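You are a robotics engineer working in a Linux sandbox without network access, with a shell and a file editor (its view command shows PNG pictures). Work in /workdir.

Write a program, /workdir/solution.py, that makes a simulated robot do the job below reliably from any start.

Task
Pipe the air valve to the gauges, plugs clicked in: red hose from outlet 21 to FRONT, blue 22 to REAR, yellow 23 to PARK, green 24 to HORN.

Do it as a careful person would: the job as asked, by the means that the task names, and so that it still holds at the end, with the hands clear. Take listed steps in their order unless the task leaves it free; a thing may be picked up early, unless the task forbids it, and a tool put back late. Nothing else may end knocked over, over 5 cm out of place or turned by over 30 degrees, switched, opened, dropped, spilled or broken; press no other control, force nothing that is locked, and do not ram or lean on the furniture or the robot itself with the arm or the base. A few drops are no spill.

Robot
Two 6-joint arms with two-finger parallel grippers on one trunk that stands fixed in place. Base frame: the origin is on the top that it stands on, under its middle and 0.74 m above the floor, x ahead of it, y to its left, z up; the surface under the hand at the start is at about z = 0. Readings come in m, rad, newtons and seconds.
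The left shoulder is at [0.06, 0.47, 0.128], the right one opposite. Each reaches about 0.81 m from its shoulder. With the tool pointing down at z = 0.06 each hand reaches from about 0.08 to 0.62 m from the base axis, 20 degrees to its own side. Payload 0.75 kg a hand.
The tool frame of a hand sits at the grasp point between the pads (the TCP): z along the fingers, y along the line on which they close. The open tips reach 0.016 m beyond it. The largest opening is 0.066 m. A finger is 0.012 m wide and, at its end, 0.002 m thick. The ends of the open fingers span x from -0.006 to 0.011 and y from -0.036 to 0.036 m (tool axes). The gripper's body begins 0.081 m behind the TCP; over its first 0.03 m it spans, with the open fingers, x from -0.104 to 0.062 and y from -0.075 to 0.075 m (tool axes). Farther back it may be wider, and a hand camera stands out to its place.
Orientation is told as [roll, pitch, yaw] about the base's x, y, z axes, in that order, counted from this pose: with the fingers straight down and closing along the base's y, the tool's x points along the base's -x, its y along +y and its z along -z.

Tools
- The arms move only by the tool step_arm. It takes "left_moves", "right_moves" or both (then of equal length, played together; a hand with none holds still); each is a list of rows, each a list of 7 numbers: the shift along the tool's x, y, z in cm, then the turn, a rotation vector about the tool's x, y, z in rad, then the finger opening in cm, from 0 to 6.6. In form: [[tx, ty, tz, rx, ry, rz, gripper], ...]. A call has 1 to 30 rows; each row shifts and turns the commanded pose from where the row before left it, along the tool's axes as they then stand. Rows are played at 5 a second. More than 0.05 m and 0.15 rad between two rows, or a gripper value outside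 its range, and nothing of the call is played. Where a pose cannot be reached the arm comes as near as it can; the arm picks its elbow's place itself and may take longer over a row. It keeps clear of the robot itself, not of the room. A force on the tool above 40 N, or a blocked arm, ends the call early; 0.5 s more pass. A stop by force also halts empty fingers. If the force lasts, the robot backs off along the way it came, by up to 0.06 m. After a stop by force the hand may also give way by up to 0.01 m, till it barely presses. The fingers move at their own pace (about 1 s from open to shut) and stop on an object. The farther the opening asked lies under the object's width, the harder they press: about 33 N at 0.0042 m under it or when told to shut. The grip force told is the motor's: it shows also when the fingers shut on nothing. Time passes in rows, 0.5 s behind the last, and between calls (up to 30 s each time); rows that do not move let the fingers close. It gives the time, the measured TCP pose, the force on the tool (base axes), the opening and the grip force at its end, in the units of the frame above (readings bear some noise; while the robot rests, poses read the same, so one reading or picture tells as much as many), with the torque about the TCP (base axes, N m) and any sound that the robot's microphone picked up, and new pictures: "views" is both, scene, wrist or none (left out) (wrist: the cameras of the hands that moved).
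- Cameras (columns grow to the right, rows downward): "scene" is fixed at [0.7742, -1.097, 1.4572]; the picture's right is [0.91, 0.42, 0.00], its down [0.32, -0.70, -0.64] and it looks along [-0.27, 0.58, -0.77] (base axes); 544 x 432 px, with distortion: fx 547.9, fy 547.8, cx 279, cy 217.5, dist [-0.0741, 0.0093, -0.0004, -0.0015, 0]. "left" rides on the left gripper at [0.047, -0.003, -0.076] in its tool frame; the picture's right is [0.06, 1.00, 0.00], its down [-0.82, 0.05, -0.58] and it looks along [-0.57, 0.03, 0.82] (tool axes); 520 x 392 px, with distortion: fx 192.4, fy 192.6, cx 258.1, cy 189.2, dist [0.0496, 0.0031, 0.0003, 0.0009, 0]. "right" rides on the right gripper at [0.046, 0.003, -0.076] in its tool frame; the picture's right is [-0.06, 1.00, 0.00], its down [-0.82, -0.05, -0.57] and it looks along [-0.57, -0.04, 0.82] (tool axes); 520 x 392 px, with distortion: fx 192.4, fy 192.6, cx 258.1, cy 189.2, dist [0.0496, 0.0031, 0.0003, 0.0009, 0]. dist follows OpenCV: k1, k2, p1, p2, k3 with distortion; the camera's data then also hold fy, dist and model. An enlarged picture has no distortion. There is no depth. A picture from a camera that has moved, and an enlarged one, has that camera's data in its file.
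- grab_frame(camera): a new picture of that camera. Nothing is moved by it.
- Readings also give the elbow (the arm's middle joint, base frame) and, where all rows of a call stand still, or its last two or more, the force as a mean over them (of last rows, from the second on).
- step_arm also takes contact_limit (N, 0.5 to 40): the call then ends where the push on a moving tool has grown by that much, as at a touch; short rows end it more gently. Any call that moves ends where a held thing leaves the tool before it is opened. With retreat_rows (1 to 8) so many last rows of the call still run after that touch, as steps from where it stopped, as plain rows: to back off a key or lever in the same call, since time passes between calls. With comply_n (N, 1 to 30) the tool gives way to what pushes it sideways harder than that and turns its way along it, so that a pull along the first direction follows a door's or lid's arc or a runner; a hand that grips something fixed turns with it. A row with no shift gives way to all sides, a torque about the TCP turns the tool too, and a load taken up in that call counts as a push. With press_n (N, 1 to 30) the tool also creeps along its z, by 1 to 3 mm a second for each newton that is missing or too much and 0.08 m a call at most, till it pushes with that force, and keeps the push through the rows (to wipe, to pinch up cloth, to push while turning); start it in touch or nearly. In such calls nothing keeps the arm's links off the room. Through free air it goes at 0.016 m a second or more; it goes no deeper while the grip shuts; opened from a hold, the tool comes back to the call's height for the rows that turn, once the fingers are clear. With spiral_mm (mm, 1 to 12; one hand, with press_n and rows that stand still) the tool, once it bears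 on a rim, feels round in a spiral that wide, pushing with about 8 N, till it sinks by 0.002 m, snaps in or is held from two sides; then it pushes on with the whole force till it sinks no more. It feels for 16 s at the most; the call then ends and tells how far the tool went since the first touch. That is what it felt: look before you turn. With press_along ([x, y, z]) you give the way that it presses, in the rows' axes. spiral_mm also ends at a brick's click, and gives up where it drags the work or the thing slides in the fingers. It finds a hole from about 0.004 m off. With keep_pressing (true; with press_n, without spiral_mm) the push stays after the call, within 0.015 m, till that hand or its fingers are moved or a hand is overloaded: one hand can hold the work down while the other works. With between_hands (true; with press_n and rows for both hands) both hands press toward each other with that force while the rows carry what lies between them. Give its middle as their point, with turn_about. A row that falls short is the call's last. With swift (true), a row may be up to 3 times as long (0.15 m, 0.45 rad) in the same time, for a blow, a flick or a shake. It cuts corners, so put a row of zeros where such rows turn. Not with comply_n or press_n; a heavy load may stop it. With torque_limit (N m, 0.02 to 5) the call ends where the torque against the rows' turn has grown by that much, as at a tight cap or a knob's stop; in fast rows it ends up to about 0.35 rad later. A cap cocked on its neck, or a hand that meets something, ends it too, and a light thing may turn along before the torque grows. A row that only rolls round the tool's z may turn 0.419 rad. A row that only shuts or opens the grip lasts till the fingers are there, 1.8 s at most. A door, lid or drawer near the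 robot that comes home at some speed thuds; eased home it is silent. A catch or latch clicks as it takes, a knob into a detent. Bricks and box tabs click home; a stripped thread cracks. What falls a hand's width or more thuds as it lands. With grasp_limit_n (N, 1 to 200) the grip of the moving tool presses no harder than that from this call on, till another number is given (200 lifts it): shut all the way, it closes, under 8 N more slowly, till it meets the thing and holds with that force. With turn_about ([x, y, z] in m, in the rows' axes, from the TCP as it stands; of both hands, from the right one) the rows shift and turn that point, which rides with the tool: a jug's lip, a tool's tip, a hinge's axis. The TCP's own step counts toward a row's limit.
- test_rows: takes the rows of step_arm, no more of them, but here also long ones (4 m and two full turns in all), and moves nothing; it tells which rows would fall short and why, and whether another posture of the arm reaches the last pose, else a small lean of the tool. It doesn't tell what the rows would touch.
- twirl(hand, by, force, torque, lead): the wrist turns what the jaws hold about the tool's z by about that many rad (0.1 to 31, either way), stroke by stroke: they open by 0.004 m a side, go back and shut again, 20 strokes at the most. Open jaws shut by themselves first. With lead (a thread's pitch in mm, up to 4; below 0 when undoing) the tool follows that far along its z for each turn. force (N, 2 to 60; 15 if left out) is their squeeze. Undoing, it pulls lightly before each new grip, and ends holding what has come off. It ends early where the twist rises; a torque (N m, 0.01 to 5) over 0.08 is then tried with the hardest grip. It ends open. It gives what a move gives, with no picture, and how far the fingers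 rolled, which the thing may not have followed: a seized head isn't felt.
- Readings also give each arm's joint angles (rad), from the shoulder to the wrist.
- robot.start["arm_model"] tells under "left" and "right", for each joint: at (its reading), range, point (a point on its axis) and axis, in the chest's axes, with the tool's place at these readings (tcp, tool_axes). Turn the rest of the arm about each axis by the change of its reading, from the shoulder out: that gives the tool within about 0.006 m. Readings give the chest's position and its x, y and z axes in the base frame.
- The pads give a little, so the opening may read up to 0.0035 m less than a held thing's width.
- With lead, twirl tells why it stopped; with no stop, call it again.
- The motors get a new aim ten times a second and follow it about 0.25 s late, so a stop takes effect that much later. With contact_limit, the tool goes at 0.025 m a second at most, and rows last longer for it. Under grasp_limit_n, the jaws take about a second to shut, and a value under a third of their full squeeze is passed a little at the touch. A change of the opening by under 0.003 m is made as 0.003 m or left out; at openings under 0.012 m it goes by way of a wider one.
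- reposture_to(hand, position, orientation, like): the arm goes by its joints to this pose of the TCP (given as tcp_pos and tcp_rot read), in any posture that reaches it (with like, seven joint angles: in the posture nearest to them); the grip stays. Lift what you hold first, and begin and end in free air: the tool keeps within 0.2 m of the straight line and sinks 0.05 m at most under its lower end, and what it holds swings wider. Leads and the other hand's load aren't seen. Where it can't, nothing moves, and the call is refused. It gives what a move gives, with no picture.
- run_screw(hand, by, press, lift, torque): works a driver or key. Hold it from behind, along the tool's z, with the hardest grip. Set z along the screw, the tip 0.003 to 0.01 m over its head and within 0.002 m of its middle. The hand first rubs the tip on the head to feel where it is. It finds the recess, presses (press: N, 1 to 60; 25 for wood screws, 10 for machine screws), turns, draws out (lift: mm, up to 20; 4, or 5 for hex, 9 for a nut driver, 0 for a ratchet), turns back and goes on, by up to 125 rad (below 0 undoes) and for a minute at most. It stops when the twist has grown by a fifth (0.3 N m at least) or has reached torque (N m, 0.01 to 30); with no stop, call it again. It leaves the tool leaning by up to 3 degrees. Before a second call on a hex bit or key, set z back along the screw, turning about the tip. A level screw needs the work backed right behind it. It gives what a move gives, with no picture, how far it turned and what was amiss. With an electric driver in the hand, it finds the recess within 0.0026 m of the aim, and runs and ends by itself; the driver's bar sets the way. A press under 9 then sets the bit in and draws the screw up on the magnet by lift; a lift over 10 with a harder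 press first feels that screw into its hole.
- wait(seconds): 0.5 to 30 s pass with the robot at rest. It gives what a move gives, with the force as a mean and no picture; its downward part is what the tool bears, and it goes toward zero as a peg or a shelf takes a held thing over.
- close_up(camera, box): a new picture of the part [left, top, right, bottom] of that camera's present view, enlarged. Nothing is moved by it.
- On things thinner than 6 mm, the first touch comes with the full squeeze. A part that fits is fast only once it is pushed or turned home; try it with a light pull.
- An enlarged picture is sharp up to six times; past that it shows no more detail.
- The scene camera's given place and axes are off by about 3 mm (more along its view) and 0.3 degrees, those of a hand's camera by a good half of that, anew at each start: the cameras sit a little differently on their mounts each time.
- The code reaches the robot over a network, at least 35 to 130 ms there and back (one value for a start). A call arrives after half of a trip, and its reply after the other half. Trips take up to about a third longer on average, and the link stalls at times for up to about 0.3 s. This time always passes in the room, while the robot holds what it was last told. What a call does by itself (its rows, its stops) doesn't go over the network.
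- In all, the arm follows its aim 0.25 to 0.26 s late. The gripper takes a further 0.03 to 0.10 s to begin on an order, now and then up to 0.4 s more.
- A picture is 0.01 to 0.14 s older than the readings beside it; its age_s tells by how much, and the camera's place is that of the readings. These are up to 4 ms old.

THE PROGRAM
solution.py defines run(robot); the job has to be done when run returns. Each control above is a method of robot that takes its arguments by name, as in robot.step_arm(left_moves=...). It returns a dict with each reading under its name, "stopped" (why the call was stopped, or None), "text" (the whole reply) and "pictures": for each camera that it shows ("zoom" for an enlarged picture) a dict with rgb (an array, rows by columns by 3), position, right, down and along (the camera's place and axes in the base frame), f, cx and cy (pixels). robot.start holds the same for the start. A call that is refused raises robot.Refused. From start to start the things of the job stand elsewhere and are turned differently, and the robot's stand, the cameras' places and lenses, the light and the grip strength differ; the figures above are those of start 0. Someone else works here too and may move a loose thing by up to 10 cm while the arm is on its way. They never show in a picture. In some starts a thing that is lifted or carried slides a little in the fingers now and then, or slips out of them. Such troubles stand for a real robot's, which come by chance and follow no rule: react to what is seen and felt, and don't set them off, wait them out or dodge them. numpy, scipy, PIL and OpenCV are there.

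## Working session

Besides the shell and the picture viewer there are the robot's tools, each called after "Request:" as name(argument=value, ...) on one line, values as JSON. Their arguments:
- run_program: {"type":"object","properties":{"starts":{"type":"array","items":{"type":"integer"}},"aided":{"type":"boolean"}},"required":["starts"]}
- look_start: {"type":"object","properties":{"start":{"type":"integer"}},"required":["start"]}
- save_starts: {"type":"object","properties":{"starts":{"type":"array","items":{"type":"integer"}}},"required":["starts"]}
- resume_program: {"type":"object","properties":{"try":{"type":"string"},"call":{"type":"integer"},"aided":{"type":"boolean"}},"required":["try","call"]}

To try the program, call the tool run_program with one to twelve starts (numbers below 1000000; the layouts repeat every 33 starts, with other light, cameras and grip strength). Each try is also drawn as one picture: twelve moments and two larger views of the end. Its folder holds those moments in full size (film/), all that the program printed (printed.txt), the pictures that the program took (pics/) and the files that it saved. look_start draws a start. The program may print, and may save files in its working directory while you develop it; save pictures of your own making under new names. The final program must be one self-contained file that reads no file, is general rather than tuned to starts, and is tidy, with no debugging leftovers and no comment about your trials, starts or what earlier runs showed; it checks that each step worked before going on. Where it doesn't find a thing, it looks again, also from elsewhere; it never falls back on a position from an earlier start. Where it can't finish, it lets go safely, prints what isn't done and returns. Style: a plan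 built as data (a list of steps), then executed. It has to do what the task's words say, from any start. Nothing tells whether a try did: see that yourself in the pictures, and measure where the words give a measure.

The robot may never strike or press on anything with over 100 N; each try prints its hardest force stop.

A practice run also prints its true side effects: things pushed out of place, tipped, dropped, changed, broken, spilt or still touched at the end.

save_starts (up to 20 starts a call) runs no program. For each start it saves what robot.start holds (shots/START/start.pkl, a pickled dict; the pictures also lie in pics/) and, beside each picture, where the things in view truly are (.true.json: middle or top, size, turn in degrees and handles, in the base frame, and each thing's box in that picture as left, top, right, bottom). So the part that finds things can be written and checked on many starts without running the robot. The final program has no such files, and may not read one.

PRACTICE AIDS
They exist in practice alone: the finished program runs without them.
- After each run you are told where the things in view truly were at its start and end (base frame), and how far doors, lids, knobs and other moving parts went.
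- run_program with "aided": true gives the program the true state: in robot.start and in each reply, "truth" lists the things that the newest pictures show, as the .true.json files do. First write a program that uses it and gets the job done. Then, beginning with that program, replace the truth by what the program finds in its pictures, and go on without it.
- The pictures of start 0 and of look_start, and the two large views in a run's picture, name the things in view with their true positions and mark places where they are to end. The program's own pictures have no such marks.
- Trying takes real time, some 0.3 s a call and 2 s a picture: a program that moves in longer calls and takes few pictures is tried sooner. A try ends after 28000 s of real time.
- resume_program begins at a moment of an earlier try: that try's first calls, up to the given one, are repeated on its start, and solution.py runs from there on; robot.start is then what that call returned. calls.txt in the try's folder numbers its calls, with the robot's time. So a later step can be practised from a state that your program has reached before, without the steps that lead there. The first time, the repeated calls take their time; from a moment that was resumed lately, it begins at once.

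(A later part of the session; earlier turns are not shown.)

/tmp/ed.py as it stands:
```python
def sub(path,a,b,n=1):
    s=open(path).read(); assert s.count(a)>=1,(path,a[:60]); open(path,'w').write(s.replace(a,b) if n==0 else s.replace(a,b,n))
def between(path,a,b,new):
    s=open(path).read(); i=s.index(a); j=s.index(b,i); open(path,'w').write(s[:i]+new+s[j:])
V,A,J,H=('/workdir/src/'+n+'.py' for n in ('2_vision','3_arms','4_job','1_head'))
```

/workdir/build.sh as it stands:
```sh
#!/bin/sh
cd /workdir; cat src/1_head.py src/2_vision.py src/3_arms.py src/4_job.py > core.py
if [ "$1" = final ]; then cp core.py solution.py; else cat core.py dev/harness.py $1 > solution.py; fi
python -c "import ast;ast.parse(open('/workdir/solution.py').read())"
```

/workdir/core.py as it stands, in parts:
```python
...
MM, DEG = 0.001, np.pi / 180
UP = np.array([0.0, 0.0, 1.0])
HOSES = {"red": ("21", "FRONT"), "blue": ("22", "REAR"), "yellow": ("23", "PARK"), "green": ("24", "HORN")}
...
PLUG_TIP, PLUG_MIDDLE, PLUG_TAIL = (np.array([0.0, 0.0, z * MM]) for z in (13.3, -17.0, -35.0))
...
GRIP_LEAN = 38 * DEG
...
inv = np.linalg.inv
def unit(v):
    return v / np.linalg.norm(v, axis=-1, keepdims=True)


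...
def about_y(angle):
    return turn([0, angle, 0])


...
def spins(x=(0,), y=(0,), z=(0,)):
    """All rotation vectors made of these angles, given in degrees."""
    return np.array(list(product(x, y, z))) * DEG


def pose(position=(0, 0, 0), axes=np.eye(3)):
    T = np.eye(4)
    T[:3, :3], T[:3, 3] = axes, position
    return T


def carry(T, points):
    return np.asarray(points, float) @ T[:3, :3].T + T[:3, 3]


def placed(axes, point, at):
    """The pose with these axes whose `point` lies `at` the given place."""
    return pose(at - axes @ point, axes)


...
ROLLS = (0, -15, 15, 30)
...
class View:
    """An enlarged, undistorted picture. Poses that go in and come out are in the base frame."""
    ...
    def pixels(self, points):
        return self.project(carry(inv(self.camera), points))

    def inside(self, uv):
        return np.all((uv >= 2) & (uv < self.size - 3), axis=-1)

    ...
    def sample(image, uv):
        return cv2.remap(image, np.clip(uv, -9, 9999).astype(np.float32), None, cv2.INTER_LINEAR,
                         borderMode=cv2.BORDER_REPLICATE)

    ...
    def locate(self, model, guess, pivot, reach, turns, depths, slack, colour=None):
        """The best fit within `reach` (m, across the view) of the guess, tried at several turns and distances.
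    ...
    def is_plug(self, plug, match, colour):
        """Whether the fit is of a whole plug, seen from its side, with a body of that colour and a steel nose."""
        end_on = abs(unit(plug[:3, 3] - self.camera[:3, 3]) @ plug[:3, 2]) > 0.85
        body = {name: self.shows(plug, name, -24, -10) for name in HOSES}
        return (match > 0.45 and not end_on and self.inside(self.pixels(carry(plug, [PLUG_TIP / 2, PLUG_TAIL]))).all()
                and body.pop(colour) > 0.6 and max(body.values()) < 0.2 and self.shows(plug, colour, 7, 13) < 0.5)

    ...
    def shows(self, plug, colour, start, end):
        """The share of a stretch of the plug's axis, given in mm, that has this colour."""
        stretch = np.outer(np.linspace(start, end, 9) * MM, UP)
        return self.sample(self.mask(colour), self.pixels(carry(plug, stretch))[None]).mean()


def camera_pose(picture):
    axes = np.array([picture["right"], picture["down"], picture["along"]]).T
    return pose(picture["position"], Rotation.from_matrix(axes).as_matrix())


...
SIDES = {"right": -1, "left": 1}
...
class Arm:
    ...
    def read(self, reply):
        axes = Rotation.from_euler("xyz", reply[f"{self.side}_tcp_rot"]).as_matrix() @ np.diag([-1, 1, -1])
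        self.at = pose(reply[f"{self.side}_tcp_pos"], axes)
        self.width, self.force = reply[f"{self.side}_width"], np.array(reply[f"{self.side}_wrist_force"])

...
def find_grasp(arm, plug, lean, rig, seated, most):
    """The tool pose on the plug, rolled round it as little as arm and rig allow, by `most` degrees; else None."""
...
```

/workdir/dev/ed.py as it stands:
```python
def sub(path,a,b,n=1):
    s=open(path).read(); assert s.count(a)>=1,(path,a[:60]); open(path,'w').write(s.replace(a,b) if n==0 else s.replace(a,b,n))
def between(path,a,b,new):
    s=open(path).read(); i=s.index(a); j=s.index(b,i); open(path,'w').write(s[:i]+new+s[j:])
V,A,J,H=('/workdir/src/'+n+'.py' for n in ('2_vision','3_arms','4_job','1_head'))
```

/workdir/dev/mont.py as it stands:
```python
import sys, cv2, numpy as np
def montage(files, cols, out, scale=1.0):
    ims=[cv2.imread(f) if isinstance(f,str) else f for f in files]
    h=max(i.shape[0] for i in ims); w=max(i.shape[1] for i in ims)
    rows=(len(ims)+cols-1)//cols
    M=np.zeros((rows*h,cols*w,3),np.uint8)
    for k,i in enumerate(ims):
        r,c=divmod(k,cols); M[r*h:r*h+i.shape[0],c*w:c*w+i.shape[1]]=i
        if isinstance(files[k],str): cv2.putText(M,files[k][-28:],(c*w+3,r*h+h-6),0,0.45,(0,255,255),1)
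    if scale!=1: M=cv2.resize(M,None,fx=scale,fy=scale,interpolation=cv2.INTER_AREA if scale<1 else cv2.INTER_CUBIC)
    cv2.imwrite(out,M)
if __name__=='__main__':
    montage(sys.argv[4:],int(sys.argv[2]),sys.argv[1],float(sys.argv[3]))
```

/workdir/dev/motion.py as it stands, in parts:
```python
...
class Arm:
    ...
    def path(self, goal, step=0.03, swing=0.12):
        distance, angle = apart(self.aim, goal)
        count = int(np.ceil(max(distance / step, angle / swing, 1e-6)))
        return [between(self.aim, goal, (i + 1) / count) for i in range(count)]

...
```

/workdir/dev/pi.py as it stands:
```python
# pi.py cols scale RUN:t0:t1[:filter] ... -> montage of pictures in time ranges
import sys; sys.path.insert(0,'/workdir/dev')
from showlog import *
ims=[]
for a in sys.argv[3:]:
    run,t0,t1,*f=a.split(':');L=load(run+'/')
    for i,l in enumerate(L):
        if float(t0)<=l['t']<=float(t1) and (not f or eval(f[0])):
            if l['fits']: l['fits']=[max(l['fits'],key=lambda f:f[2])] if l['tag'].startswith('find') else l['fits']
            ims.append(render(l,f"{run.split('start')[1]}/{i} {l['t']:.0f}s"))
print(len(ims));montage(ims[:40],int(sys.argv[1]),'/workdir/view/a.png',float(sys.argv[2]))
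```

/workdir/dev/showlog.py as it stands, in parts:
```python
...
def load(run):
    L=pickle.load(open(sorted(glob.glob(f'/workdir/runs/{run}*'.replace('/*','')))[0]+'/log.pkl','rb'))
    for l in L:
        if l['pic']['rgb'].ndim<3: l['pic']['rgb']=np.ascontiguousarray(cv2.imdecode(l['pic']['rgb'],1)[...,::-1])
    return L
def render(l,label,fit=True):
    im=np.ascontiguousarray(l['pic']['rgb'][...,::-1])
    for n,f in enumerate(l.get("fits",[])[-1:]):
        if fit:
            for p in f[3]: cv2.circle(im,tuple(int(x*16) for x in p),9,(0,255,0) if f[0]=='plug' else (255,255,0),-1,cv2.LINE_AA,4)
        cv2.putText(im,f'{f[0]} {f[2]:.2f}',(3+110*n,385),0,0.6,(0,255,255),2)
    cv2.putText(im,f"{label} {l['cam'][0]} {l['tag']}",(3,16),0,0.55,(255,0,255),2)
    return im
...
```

View /workdir/view/a.png

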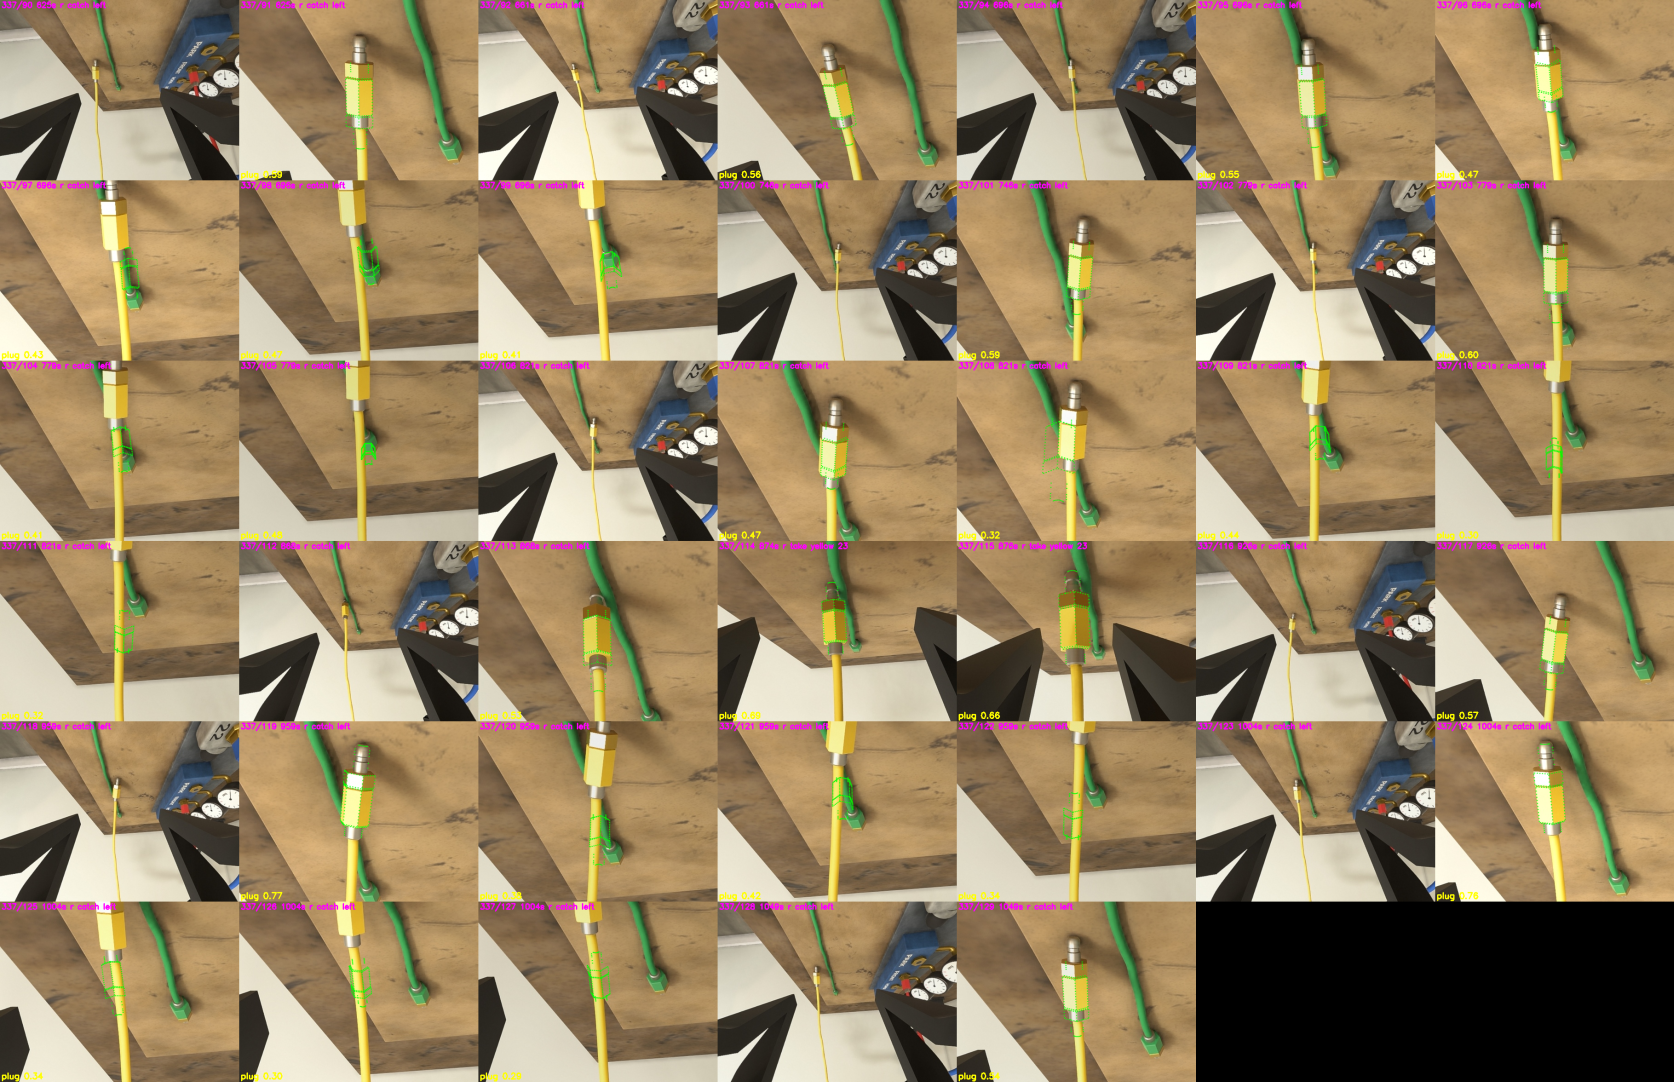

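```bash
cd /workdir; cat dev/showlog.py; cat > dev/f2.py <<'E'
import sys; sys.path.insert(0,'/workdir/dev')
import pickle, numpy as np, cv2
exec(open('/workdir/core.py').read())
np.set_printoptions(precision=2, suppress=True, linewidth=200)
run=sys.argv[1]; colour=sys.argv[2]
L=pickle.load(open(f'/workdir/runs/{run}/log.pkl','rb')); st=pickle.load(open(f'/workdir/runs/{run}/state.pkl','rb')); rig=st[max(k for k in st if k!='pictures')]['rig']
for i in map(int,sys.argv[3:]):
    l=L[i]; p=dict(l['pic']); p['rgb']=cv2.imdecode(p['rgb'],1)[...,::-1]; v=View(p,camera_pose(p))
    f=max(l['fits'],key=lambda f:f[2]); T,q=f[1],f[2]; loc=inv(rig)@T
    c=v.sample(v.rgb,v.pixels(carry(T,np.outer(np.linspace(-24,-10,9)*MM,UP)))[None])[0].mean(0)
    print(i,f'q {q:.2f} ok',bool(v.is_plug(T,q,colour)),{n:round(float(v.shows(T,n,-24,-10)),1) for n in HOSES},'nose',v.shows(T,colour,7,13).round(1),'rgb',c.round(),'at',carry(loc,PLUG_MIDDLE)*1000//1,loc[:3,2], 'grip',[find_grasp(type('a',(),dict(side=l['cam'])),pose(s)@T,GRIP_LEAN,rig,{'21','22','FRONT','REAR'},10) is not None for s in 0.005*np.array([[1,-SIDES[l['cam']],0],[-1,0,0]])])
E
python dev/f2.py 049_start337 yellow 79 81 85 87 91 93 95 101 103 107 113 114 115 117 119 124 129 131 132 134 136 137
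```

```text
import sys,pickle,glob; sys.path.insert(0,'/workdir/dev')
from mont import *
def load(run):
    L=pickle.load(open(sorted(glob.glob(f'/workdir/runs/{run}*'.replace('/*','')))[0]+'/log.pkl','rb'))
    for l in L:
        if l['pic']['rgb'].ndim<3: l['pic']['rgb']=np.ascontiguousarray(cv2.imdecode(l['pic']['rgb'],1)[...,::-1])
    return L
def render(l,label,fit=True):
    im=np.ascontiguousarray(l['pic']['rgb'][...,::-1])
    for n,f in enumerate(l.get("fits",[])[-1:]):
        if fit:
            for p in f[3]: cv2.circle(im,tuple(int(x*16) for x in p),9,(0,255,0) if f[0]=='plug' else (255,255,0),-1,cv2.LINE_AA,4)
        cv2.putText(im,f'{f[0]} {f[2]:.2f}',(3+110*n,385),0,0.6,(0,255,255),2)
    cv2.putText(im,f"{label} {l['cam'][0]} {l['tag']}",(3,16),0,0.55,(255,0,255),2)
    return im
if __name__=='__main__':
    # usage: showlog.py cols scale RUN:idx RUN:idx ...
    ims=[]
    for a in sys.argv[3:]:
        run,idx=a.split(':');L=load(run);idx=range(len(L)) if idx=='all' else eval(idx)
        for i in ([idx] if isinstance(idx,int) else idx):
            if i<len(L): ims.append(render(L[i],f'{run[-3:]}/{i%len(L)}'))
    montage(ims,int(sys.argv[1]),'/workdir/view/a.png',float(sys.argv[2]))
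79 q 0.72 ok True {'red': 0.0, 'blue': 0.0, 'yellow': 1.0, 'green': 0.0} nose 0.0 rgb [236. 194.  48.] at [258. 160. -20.] [-0.   -0.28 -0.96] grip [False, False]
81 q 0.70 ok True {'red': 0.0, 'blue': 0.0, 'yellow': 1.0, 'green': 0.0} nose 0.0 rgb [247. 241. 136.] at [162.  41. -14.] [-0.07 -0.58 -0.81] grip [True, True]
85 q 0.73 ok True {'red': 0.0, 'blue': 0.0, 'yellow': 1.0, 'green': 0.0} nose 0.0 rgb [239. 217. 105.] at [244.  97. -10.] [-0.05 -0.44 -0.89] grip [False, False]
87 q 0.75 ok True {'red': 0.0, 'blue': 0.0, 'yellow': 1.0, 'green': 0.0} nose 0.0 rgb [254. 255. 156.] at [134.  45. -17.] [-0.25 -0.56 -0.79] grip [True, True]
91 q 0.77 ok True {'red': 0.0, 'blue': 0.0, 'yellow': 1.0, 'green': 0.0} nose 0.0 rgb [232. 196.  62.] at [224.  88. -14.] [-0.14 -0.63 -0.77] grip [False, False]
93 q 0.78 ok True {'red': 0.0, 'blue': 0.0, 'yellow': 1.0, 'green': 0.0} nose 0.0 rgb [227. 189.  55.] at [225.  64. -16.] [ 0.09 -0.68 -0.73] grip [False, False]
95 q 0.72 ok False {'red': 0.0, 'blue': 0.0, 'yellow': 0.0, 'green': 0.0} nose 0.0 rgb [237. 238. 167.] at [180.  54. -16.] [ 0.01 -0.63 -0.78] grip [True, True]
101 q 0.78 ok True {'red': 0.0, 'blue': 0.0, 'yellow': 1.0, 'green': 0.0} nose 0.0 rgb [244. 228. 125.] at [168.  68. -17.] [-0.11 -0.67 -0.73] grip [False, False]
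103 q 0.75 ok False {'red': 0.0, 'blue': 0.0, 'yellow': 0.1, 'green': 0.0} nose 0.0 rgb [239. 223. 132.] at [176.  63. -16.] [-0.05 -0.61 -0.79] grip [False, True]
107 q 0.51 ok False {'red': 0.0, 'blue': 0.0, 'yellow': 0.0, 'green': 0.0} nose 0.0 rgb [245. 245. 173.] at [180.  48. -19.] [-0.12 -0.94 -0.32] grip [False, False]
113 q 0.74 ok True {'red': 0.0, 'blue': 0.0, 'yellow': 1.0, 'green': 0.0} nose 0.0 rgb [199. 165.  45.] at [199.  29. -10.] [ 0.   -0.09 -1.  ] grip [True, True]
114 q 0.69 ok True {'red': 0.0, 'blue': 0.0, 'yellow': 1.0, 'green': 0.0} nose 0.0 rgb [240. 202.  64.] at [202.  30. -12.] [ 0.02 -0.06 -1.  ] grip [True, True]
115 q 0.66 ok True {'red': 0.0, 'blue': 0.0, 'yellow': 1.0, 'green': 0.0} nose 0.0 rgb [226. 187.  51.] at [203.  28. -12.] [ 0.02 -0.04 -1.  ] grip [True, True]
117 q 0.77 ok True {'red': 0.0, 'blue': 0.0, 'yellow': 1.0, 'green': 0.0} nose 0.0 rgb [238. 217.  98.] at [231. 122. -14.] [-0.25 -0.56 -0.79] grip [False, False]
119 q 0.77 ok False {'red': 0.0, 'blue': 0.0, 'yellow': 0.0, 'green': 0.0} nose 0.0 rgb [254. 253. 169.] at [177.  36. -17.] [-0.18 -0.65 -0.74] grip [False, False]
124 q 0.76 ok False {'red': 0.0, 'blue': 0.0, 'yellow': 0.0, 'green': 0.0} nose 0.0 rgb [255. 254. 187.] at [208.  43. -16.] [-0.04 -0.71 -0.7 ] grip [False, False]
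129 q 0.76 ok True {'red': 0.0, 'blue': 0.0, 'yellow': 1.0, 'green': 0.0} nose 0.0 rgb [231. 211. 110.] at [219.  82. -16.] [-0.09 -0.68 -0.73] grip [False, False]
131 q 0.77 ok True {'red': 0.0, 'blue': 0.0, 'yellow': 1.0, 'green': 0.0} nose 0.0 rgb [227. 217. 117.] at [135.  24. -19.] [-0.24 -0.66 -0.71] grip [True, True]
132 q 0.74 ok False {'red': 0.0, 'blue': 0.0, 'yellow': 0.0, 'green': 0.0} nose 0.0 rgb [253. 254. 176.] at [137.  26. -20.] [-0.26 -0.7  -0.67] grip [False, False]
134 q 0.73 ok True {'red': 0.0, 'blue': 0.0, 'yellow': 1.0, 'green': 0.0} nose 0.0 rgb [233. 206.  83.] at [257. 111. -21.] [-0.03 -0.58 -0.81] grip [False, False]
136 q 0.79 ok True {'red': 0.0, 'blue': 0.0, 'yellow': 1.0, 'green': 0.0} nose 0.0 rgb [255. 254. 161.] at [185.  27. -17.] [ 0.   -0.72 -0.7 ] grip [True, True]
137 q 0.66 ok False {'red': 0.0, 'blue': 0.0, 'yellow': 0.0, 'green': 0.0} nose 0.0 rgb [247. 246. 189.] at [187.  24. -18.] [-0.04 -0.79 -0.61] grip [False, False]
```

```bash
cd /workdir; python dev/pi.py 7 0.46 "049_start337:1442:1561" 
```

```text
28
```

View /workdir/view/a.png

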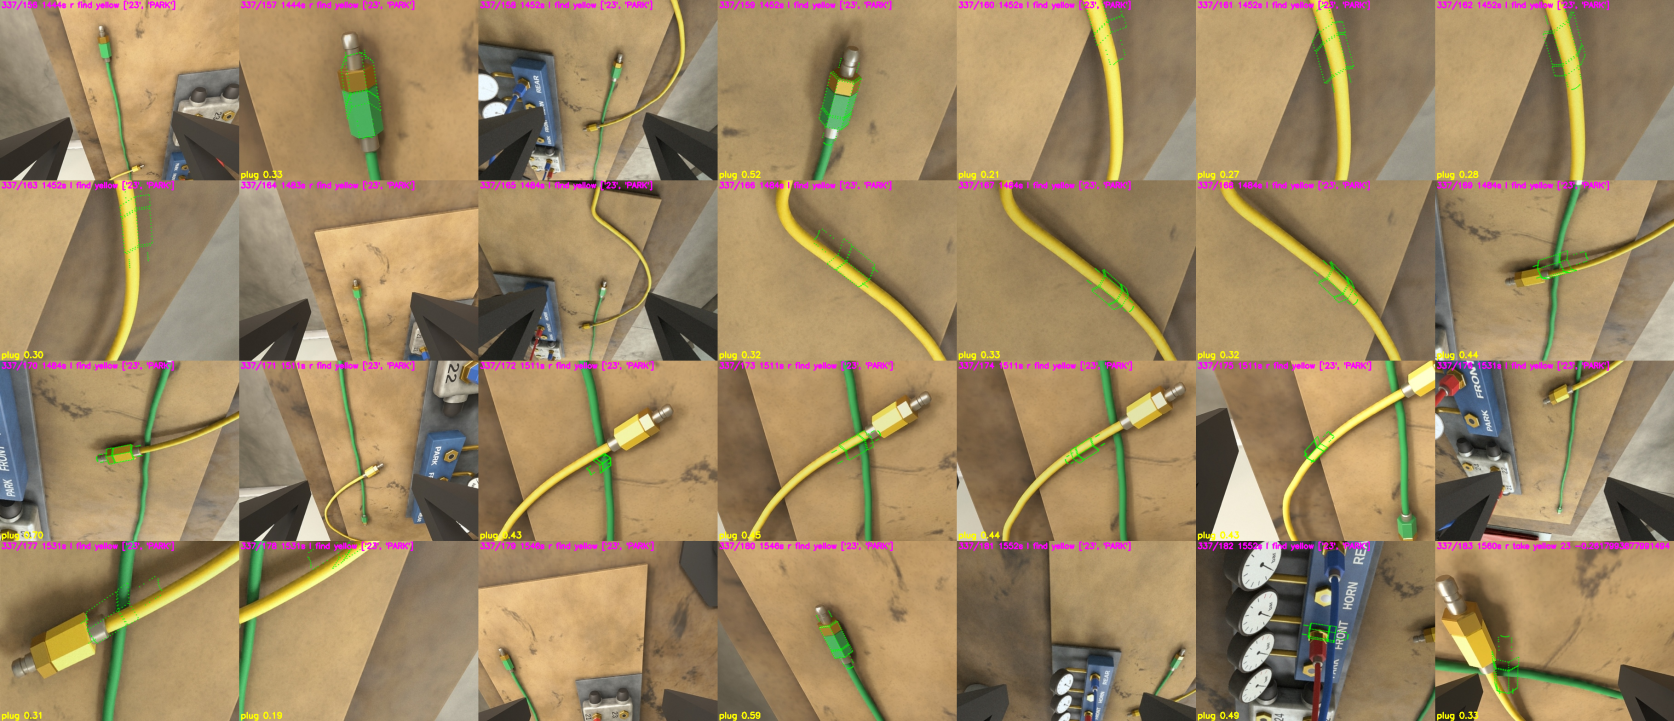

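```bash
cd /workdir; cat > dev/f3.py <<'E'
import sys; sys.path.insert(0,'/workdir/dev')
import pickle, numpy as np, cv2, glob
exec(open('/workdir/core.py').read())
def side_share(v,T,colour):
    across=unit(np.cross(T[:3,2],T[:3,3]-v.camera[:3,3]))
    return max(v.shows(pose(a*MM*across)@T,colour,-24,-10) for a in (0,-6,6))
rows=[]
for d in sorted(glob.glob('/workdir/runs/04[5789]_*')):
    L=pickle.load(open(d+'/log.pkl','rb')); colour=None
    for i,l in enumerate(L):
        w=l['tag'].split()
        if len(w)>1 and w[1] in HOSES: colour=w[1]
        if not w or w[0] not in('find','catch') or len(l['fits'])<2: continue
        p=dict(l['pic']); p['rgb']=cv2.imdecode(p['rgb'],1)[...,::-1]; v=View(p,camera_pose(p)); best=None
        for f in l['fits'][-2:]:
            T,q=f[1],f[2]
            end_on = abs(unit(T[:3, 3] - v.camera[:3, 3]) @ T[:3, 2]) > 0.85
            body = {name: v.shows(T, name, -24, -10) for name in HOSES}; own=body.pop(colour)
            hose=v.shows(T,colour,-44,-37)
            if q>0.45 and not end_on and v.inside(v.pixels(carry(T,[PLUG_TIP/2,PLUG_TAIL]))).all() and max(body.values())<0.2 and v.shows(T,colour,7,13)<0.5 and hose>=v.shows(T,colour,10,17):
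                s=side_share(v,T,colour)
                if s>0.6 and (best is None or q>best[0]): best=(q,own,s,hose,f)
        if best: rows.append((d.split('/')[-1],i,colour)+best)
pickle.dump(rows,open('/tmp/f3.pkl','wb'))
q=np.array([r[3] for r in rows]); print(len(rows),np.histogram(q,np.arange(.45,.9,.05))[0])
odd=[r for r in rows if r[3]<0.6 or r[4]<=0.6]
for r in odd: print(r[0],r[1],r[2],'q %.2f own %.1f side %.1f hose %.1f'%r[3:7])
print('no hose among q>=.6:',[(r[0],r[1],round(r[3],2)) for r in rows if r[3]>=0.6 and r[6]<0.5])
from showlog import *
ims=[]
for r in odd[:48]:
    l=load(r[0]+'/')[r[1]]; l['fits']=[r[7]]; ims.append(render(l,f'{r[0][-3:]}/{r[1]} h{r[6]:.1f}'))
montage(ims,8,'/workdir/view/a.png',0.4)
E
python dev/f3.py
```

```text
540 [ 19   6   3  47  87 181 147  49]
045_start102 130 yellow q 0.45 own 0.2 side 0.8 hose 0.0
045_start102 194 yellow q 0.48 own 0.6 side 0.7 hose 0.0
045_start102 211 yellow q 0.46 own 0.9 side 0.9 hose 0.0
045_start102 215 yellow q 0.46 own 0.3 side 0.9 hose 0.1
045_start102 281 yellow q 0.48 own 0.8 side 0.8 hose 0.0
045_start102 308 yellow q 0.45 own 1.0 side 1.0 hose 0.0
045_start102 311 yellow q 0.45 own 0.3 side 0.9 hose 0.0
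045_start102 378 yellow q 0.46 own 0.8 side 0.8 hose 0.0
045_start102 403 yellow q 0.46 own 1.0 side 1.0 hose 0.1
045_start102 406 yellow q 0.46 own 0.2 side 0.9 hose 0.1
047_start122 99 red q 0.52 own 1.0 side 1.0 hose 1.0
048_start128 86 yellow q 0.78 own 0.6 side 1.0 hose 1.0
048_start128 108 yellow q 0.78 own 0.2 side 1.0 hose 1.0
048_start129 86 yellow q 0.58 own 1.0 side 1.0 hose 1.0
048_start201 19 red q 0.58 own 1.0 side 1.0 hose 1.0
049_start337 95 yellow q 0.72 own 0.0 side 1.0 hose 1.0
049_start337 96 yellow q 0.52 own 0.0 side 1.0 hose 0.2
049_start337 103 yellow q 0.75 own 0.1 side 1.0 hose 1.0
049_start337 107 yellow q 0.51 own 0.0 side 1.0 hose 0.2
049_start337 108 yellow q 0.48 own 0.0 side 0.9 hose 1.0
049_start337 119 yellow q 0.77 own 0.0 side 1.0 hose 1.0
049_start337 124 yellow q 0.76 own 0.0 side 1.0 hose 1.0
049_start337 139 yellow q 0.74 own 0.0 side 1.0 hose 1.0
049_start337 140 yellow q 0.78 own 0.0 side 1.0 hose 1.0
049_start337 182 yellow q 0.49 own 0.6 side 0.9 hose 0.0
049_start337 211 yellow q 0.48 own 0.8 side 1.0 hose 0.0
049_start337 268 yellow q 0.47 own 0.6 side 1.0 hose 0.0
049_start337 282 yellow q 0.49 own 0.2 side 0.7 hose 1.0
049_start337 286 yellow q 0.48 own 1.0 side 1.0 hose 1.0
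049_start337 295 yellow q 0.54 own 0.6 side 0.8 hose 0.0
049_start337 313 yellow q 0.47 own 1.0 side 1.0 hose 1.0
049_start337 392 yellow q 0.50 own 0.6 side 0.8 hose 0.0
049_start337 395 yellow q 0.49 own 0.6 side 0.7 hose 0.0
049_start337 407 yellow q 0.54 own 0.8 side 0.8 hose 0.0
049_start340 53 blue q 0.50 own 0.6 side 1.0 hose 0.8
049_start343 51 blue q 0.57 own 1.0 side 1.0 hose 1.0
no hose among q>=.6: [('048_start128', 71, np.float64(0.83)), ('049_start337', 321, np.float64(0.63))]
```

View /workdir/view/a.png

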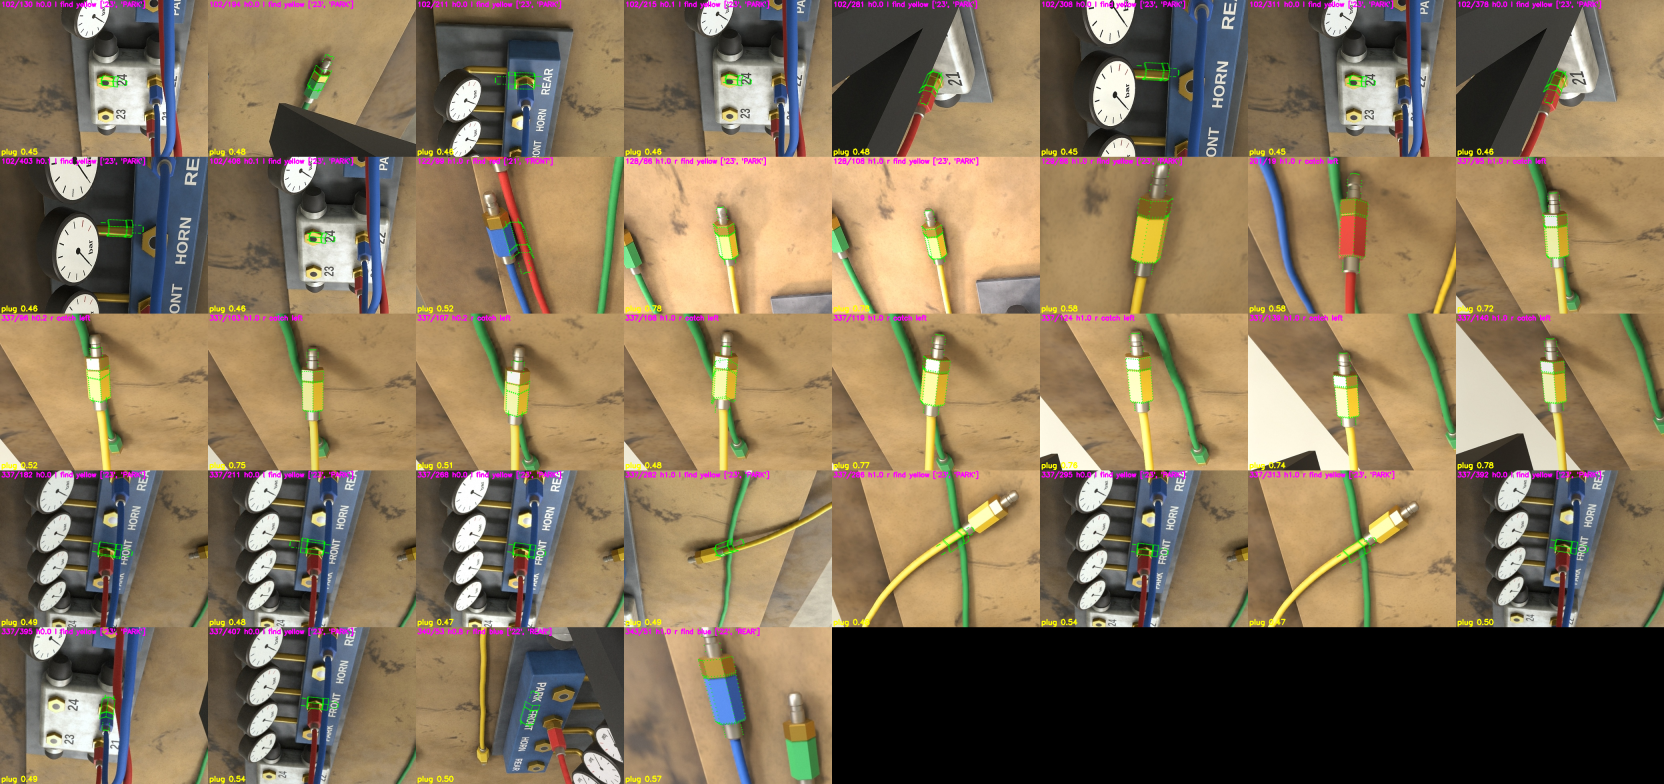

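```bash
cd /workdir/dev; python - <<'E'
from ed import *
between(V, '''        end_on = abs(unit(''', '''    def plug_near''', '''        across = np.cross(unit(plug[:3, 3] - self.camera[:3, 3]), plug[:3, 2])
        facets = [pose(aside * MM * unit(across)) @ plug for aside in (-6, 0, 6)]  # glare may bleach one of them
        return (match > 0.45 and np.linalg.norm(across) > 0.53
                and self.inside(self.pixels(carry(plug, [PLUG_TIP / 2, PLUG_TAIL]))).all()
                and any(self.shows(facet, colour, -24, -10) > 0.6 for facet in facets)
                and all(self.shows(plug, other, -24, -10) < 0.2 for other in HOSES if other != colour)
                and self.shows(plug, colour, 7, 13) < 0.5)

''')
between(V, '''        fits = [self.locate(plug_edges, rough @ placed(about_y(flip)''', '''    def blank_out''', '''        best, merit = None, 0.56
        for flip in (0, np.pi):
            plug, match = self.locate(plug_edges, rough @ placed(about_y(flip), PLUG_MIDDLE, PLUG_MIDDLE), PLUG_MIDDLE,
                                      0.008, spins((0, -12, 12), z=ROLLS), (0.92, 1, 1.08), 0.2, colour)
            hose = self.shows(plug, colour, -44, -37) - self.shows(plug, colour, 10, 17)  # it leaves at the tail
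            if (self.is_plug(plug, match, colour) and np.linalg.norm(carry(plug, PLUG_MIDDLE) - place) < 0.07
                    and hose >= 0 and match + 0.06 * hose > merit):
                best, merit = plug, match + 0.06 * hose
        return best

''')
E
cd ..; ./build.sh; cat dev/inj.py; for d in runs/04[2-9]_*; do awk -v d=$d '/STEP catch/{c=1;n=0;t=$1} c&&/moved/{m++} c&&/STEP take/{tk=1} c&&/TROUBLE/{print d,t,$1-t,"s FAIL",substr($0,index($0,"TROUBLE")+8,45);c=0;tk=0} c&&/STEP bring/{print d,t,$1-t,"s ok";c=0} c&&/STEP find/{print d,t,$1-t,"s laid down";c=0}' $d/trace.txt 2>/dev/null; done | cut -c6-100
```

```text
# ---- fault injection (dev only)
_INJ = {}
def _shot(job, tag):
    R = job.robot; keep = _S['step']; _S['step'] = tag
    sc = R.start['pictures']['scene']; c = carry(inv(camera_pose(sc)), job.rig[:3, 3] + [0.10, 0, 0.05]); c = c[:2] / c[2] * sc['f'] + [sc['cx'], sc['cy']]
    x, y = np.clip(c - [150, 119], 0, [544 - 300, 432 - 238])
    R.close_up(camera='scene', box=[int(x), int(y), int(x) + 300, int(y) + 238])
    _p('TRUTH', tag, 'pic', len(_LOG) - 1, [carry(inv(job.rig), t['centre']) * 1000 for t in _S.get('truth') or [] if t['name'] == _S['colour'] + ' hose plug'])
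    _S['step'] = keep
def _drop(job, arm):
    _p('INJECT', arm.side); print('inject', arm.side, end=': '); held, arm.held = arm.held, None
    job.set_fingers(arm, 3.0); job.play({arm: [arm.aim] * 3}); _shot(job, 'dropped'); arm.held = held
    job.set_fingers(arm, 0)
_pick, _bring, _play, _approach, _bend = Job.pick_up, Job.bring, Job.play, Job.approach, bend
def _pick2(job, colour, names):
    _S['colour'] = colour
    if 'rng' not in _INJ: _INJ['rng'] = np.random.default_rng(int(abs(job.robot.start['left_tcp_pos'][0]) * 1e5) + _SEED)
    if colour not in _INJ and len(names) == 2:
        r = _INJ['rng']; _INJ[colour] = True
        _INJ['now'] = (r.choice(['bend', 'bring', 'bring', 'approach']), r.choice(['left', 'right']), r.uniform(0.15, 1), r.choice(['left', 'right']))
    _pick(job, colour, names)
def _play2(job, paths):
    now = _INJ.get('now'); N = len(next(iter(paths.values())))
    if now and len(job.holding()) == 2 and len(paths) == 2 and all(len(a.route) == dict(bend=11, bring=14).get(now[0]) for a in paths):
        _INJ['now'] = None; n = max(1, int(now[2] * N)); _p(now[0], 'row', n, 'of', N); print(now[0], n, N, end=' ')
        _play(job, {a: p[:n] for a, p in paths.items()}); _drop(job, job.arms[now[1]])
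        paths = {a: p[n:] for a, p in paths.items()}
    _play(job, paths)
def _approach2(job, arm, name):
    _approach(job, arm, name); now = _INJ.get('now')
    if now and now[0] == 'approach' and arm.side == now[3]:
        _INJ['now'] = None; _drop(job, job.arms[now[1]])
_wrap(Job, 'spot', lambda r, job, *a: job.holding() and _shot(job, 'hung'))
_wrap(Job, 'lay_down', lambda r, job, *a: 'colour' in _S and _shot(job, 'laid'))
Job.pick_up, Job.play, Job.approach = _pick2, _play2, _approach2
_SEED = 0
_SEED = 1
def _cap(job, *a, **k):
    if _S["t"] > 1300: raise RuntimeError('time cap')
_wrap(Job, 'move', before=_cap)
042_start10 126 49 s ok
042_start10 417 159 s laid down
042_start10 639 113 s laid down
042_start10 823 106 s laid down
042_start10 998 3 s FAIL the plug slipped out of the right hand
042_start10 1084 3 s FAIL the plug slipped out of the right hand
042_start10 1172 115 s laid down
042_start10 1358 107 s laid down
042_start19 106 100 s ok
042_start19 643 174 s laid down
042_start19 884 142 s laid down
042_start19 1100 94 s laid down
042_start19 1222 94 s laid down
042_start19 1347 116 s laid down
042_start27 363 163 s laid down
042_start27 742 44 s FAIL the left hand missed the blue plug
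042_start27 791 98 s laid down
042_start27 953 99 s laid down
042_start4 246 122 s FAIL a move was stopped: stopped in row 19 (right 
044_start10 160 71 s ok
044_start10 243 160 s laid down
044_start19 723 60 s FAIL the left hand has a poor grip on the yellow p
044_start19 788 51 s FAIL the left hand has a poor grip on the yellow p
044_start19 845 57 s ok
044_start19 918 141 s laid down
044_start27 151 89 s FAIL the right hand has a poor grip on the red plu
044_start27 245 77 s FAIL the right hand has a poor grip on the red plu
044_start27 327 92 s ok
044_start27 630 57 s ok
044_start27 1028 58 s ok
044_start27 1100 50 s FAIL the left hand has a poor grip on the yellow p
044_start27 1156 62 s ok
044_start4 255 55 s ok
044_start4 600 58 s ok
044_start4 850 90 s FAIL the right hand has a poor grip on the green p
044_start4 945 169 s FAIL the right hand has a poor grip on the green p
045_start102 410 131 s ok
045_start102 553 230 s laid down
045_start108 692 4 s FAIL the plug slipped out of the right hand
045_start108 744 66 s ok
045_start110 600 69 s ok
047_start120 470 66 s ok
047_start122 539 109 s ok
048_start128 567 82 s ok
048_start201 82 67 s ok
049_start335 428 72 s ok
049_start335 673 61 s ok
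049_start337 386 105 s FAIL a move was stopped: stopped in row 2 (right h
049_start337 494 96 s FAIL the right hand missed the yellow plug
049_start337 594 298 s FAIL the right hand missed the yellow plug
049_start337 896 193 s FAIL the yellow plug is no longer where it was
049_start337 1094 72 s FAIL the yellow plug is no longer where it was
049_start337 1170 272 s laid down
049_start340 546 74 s ok
```

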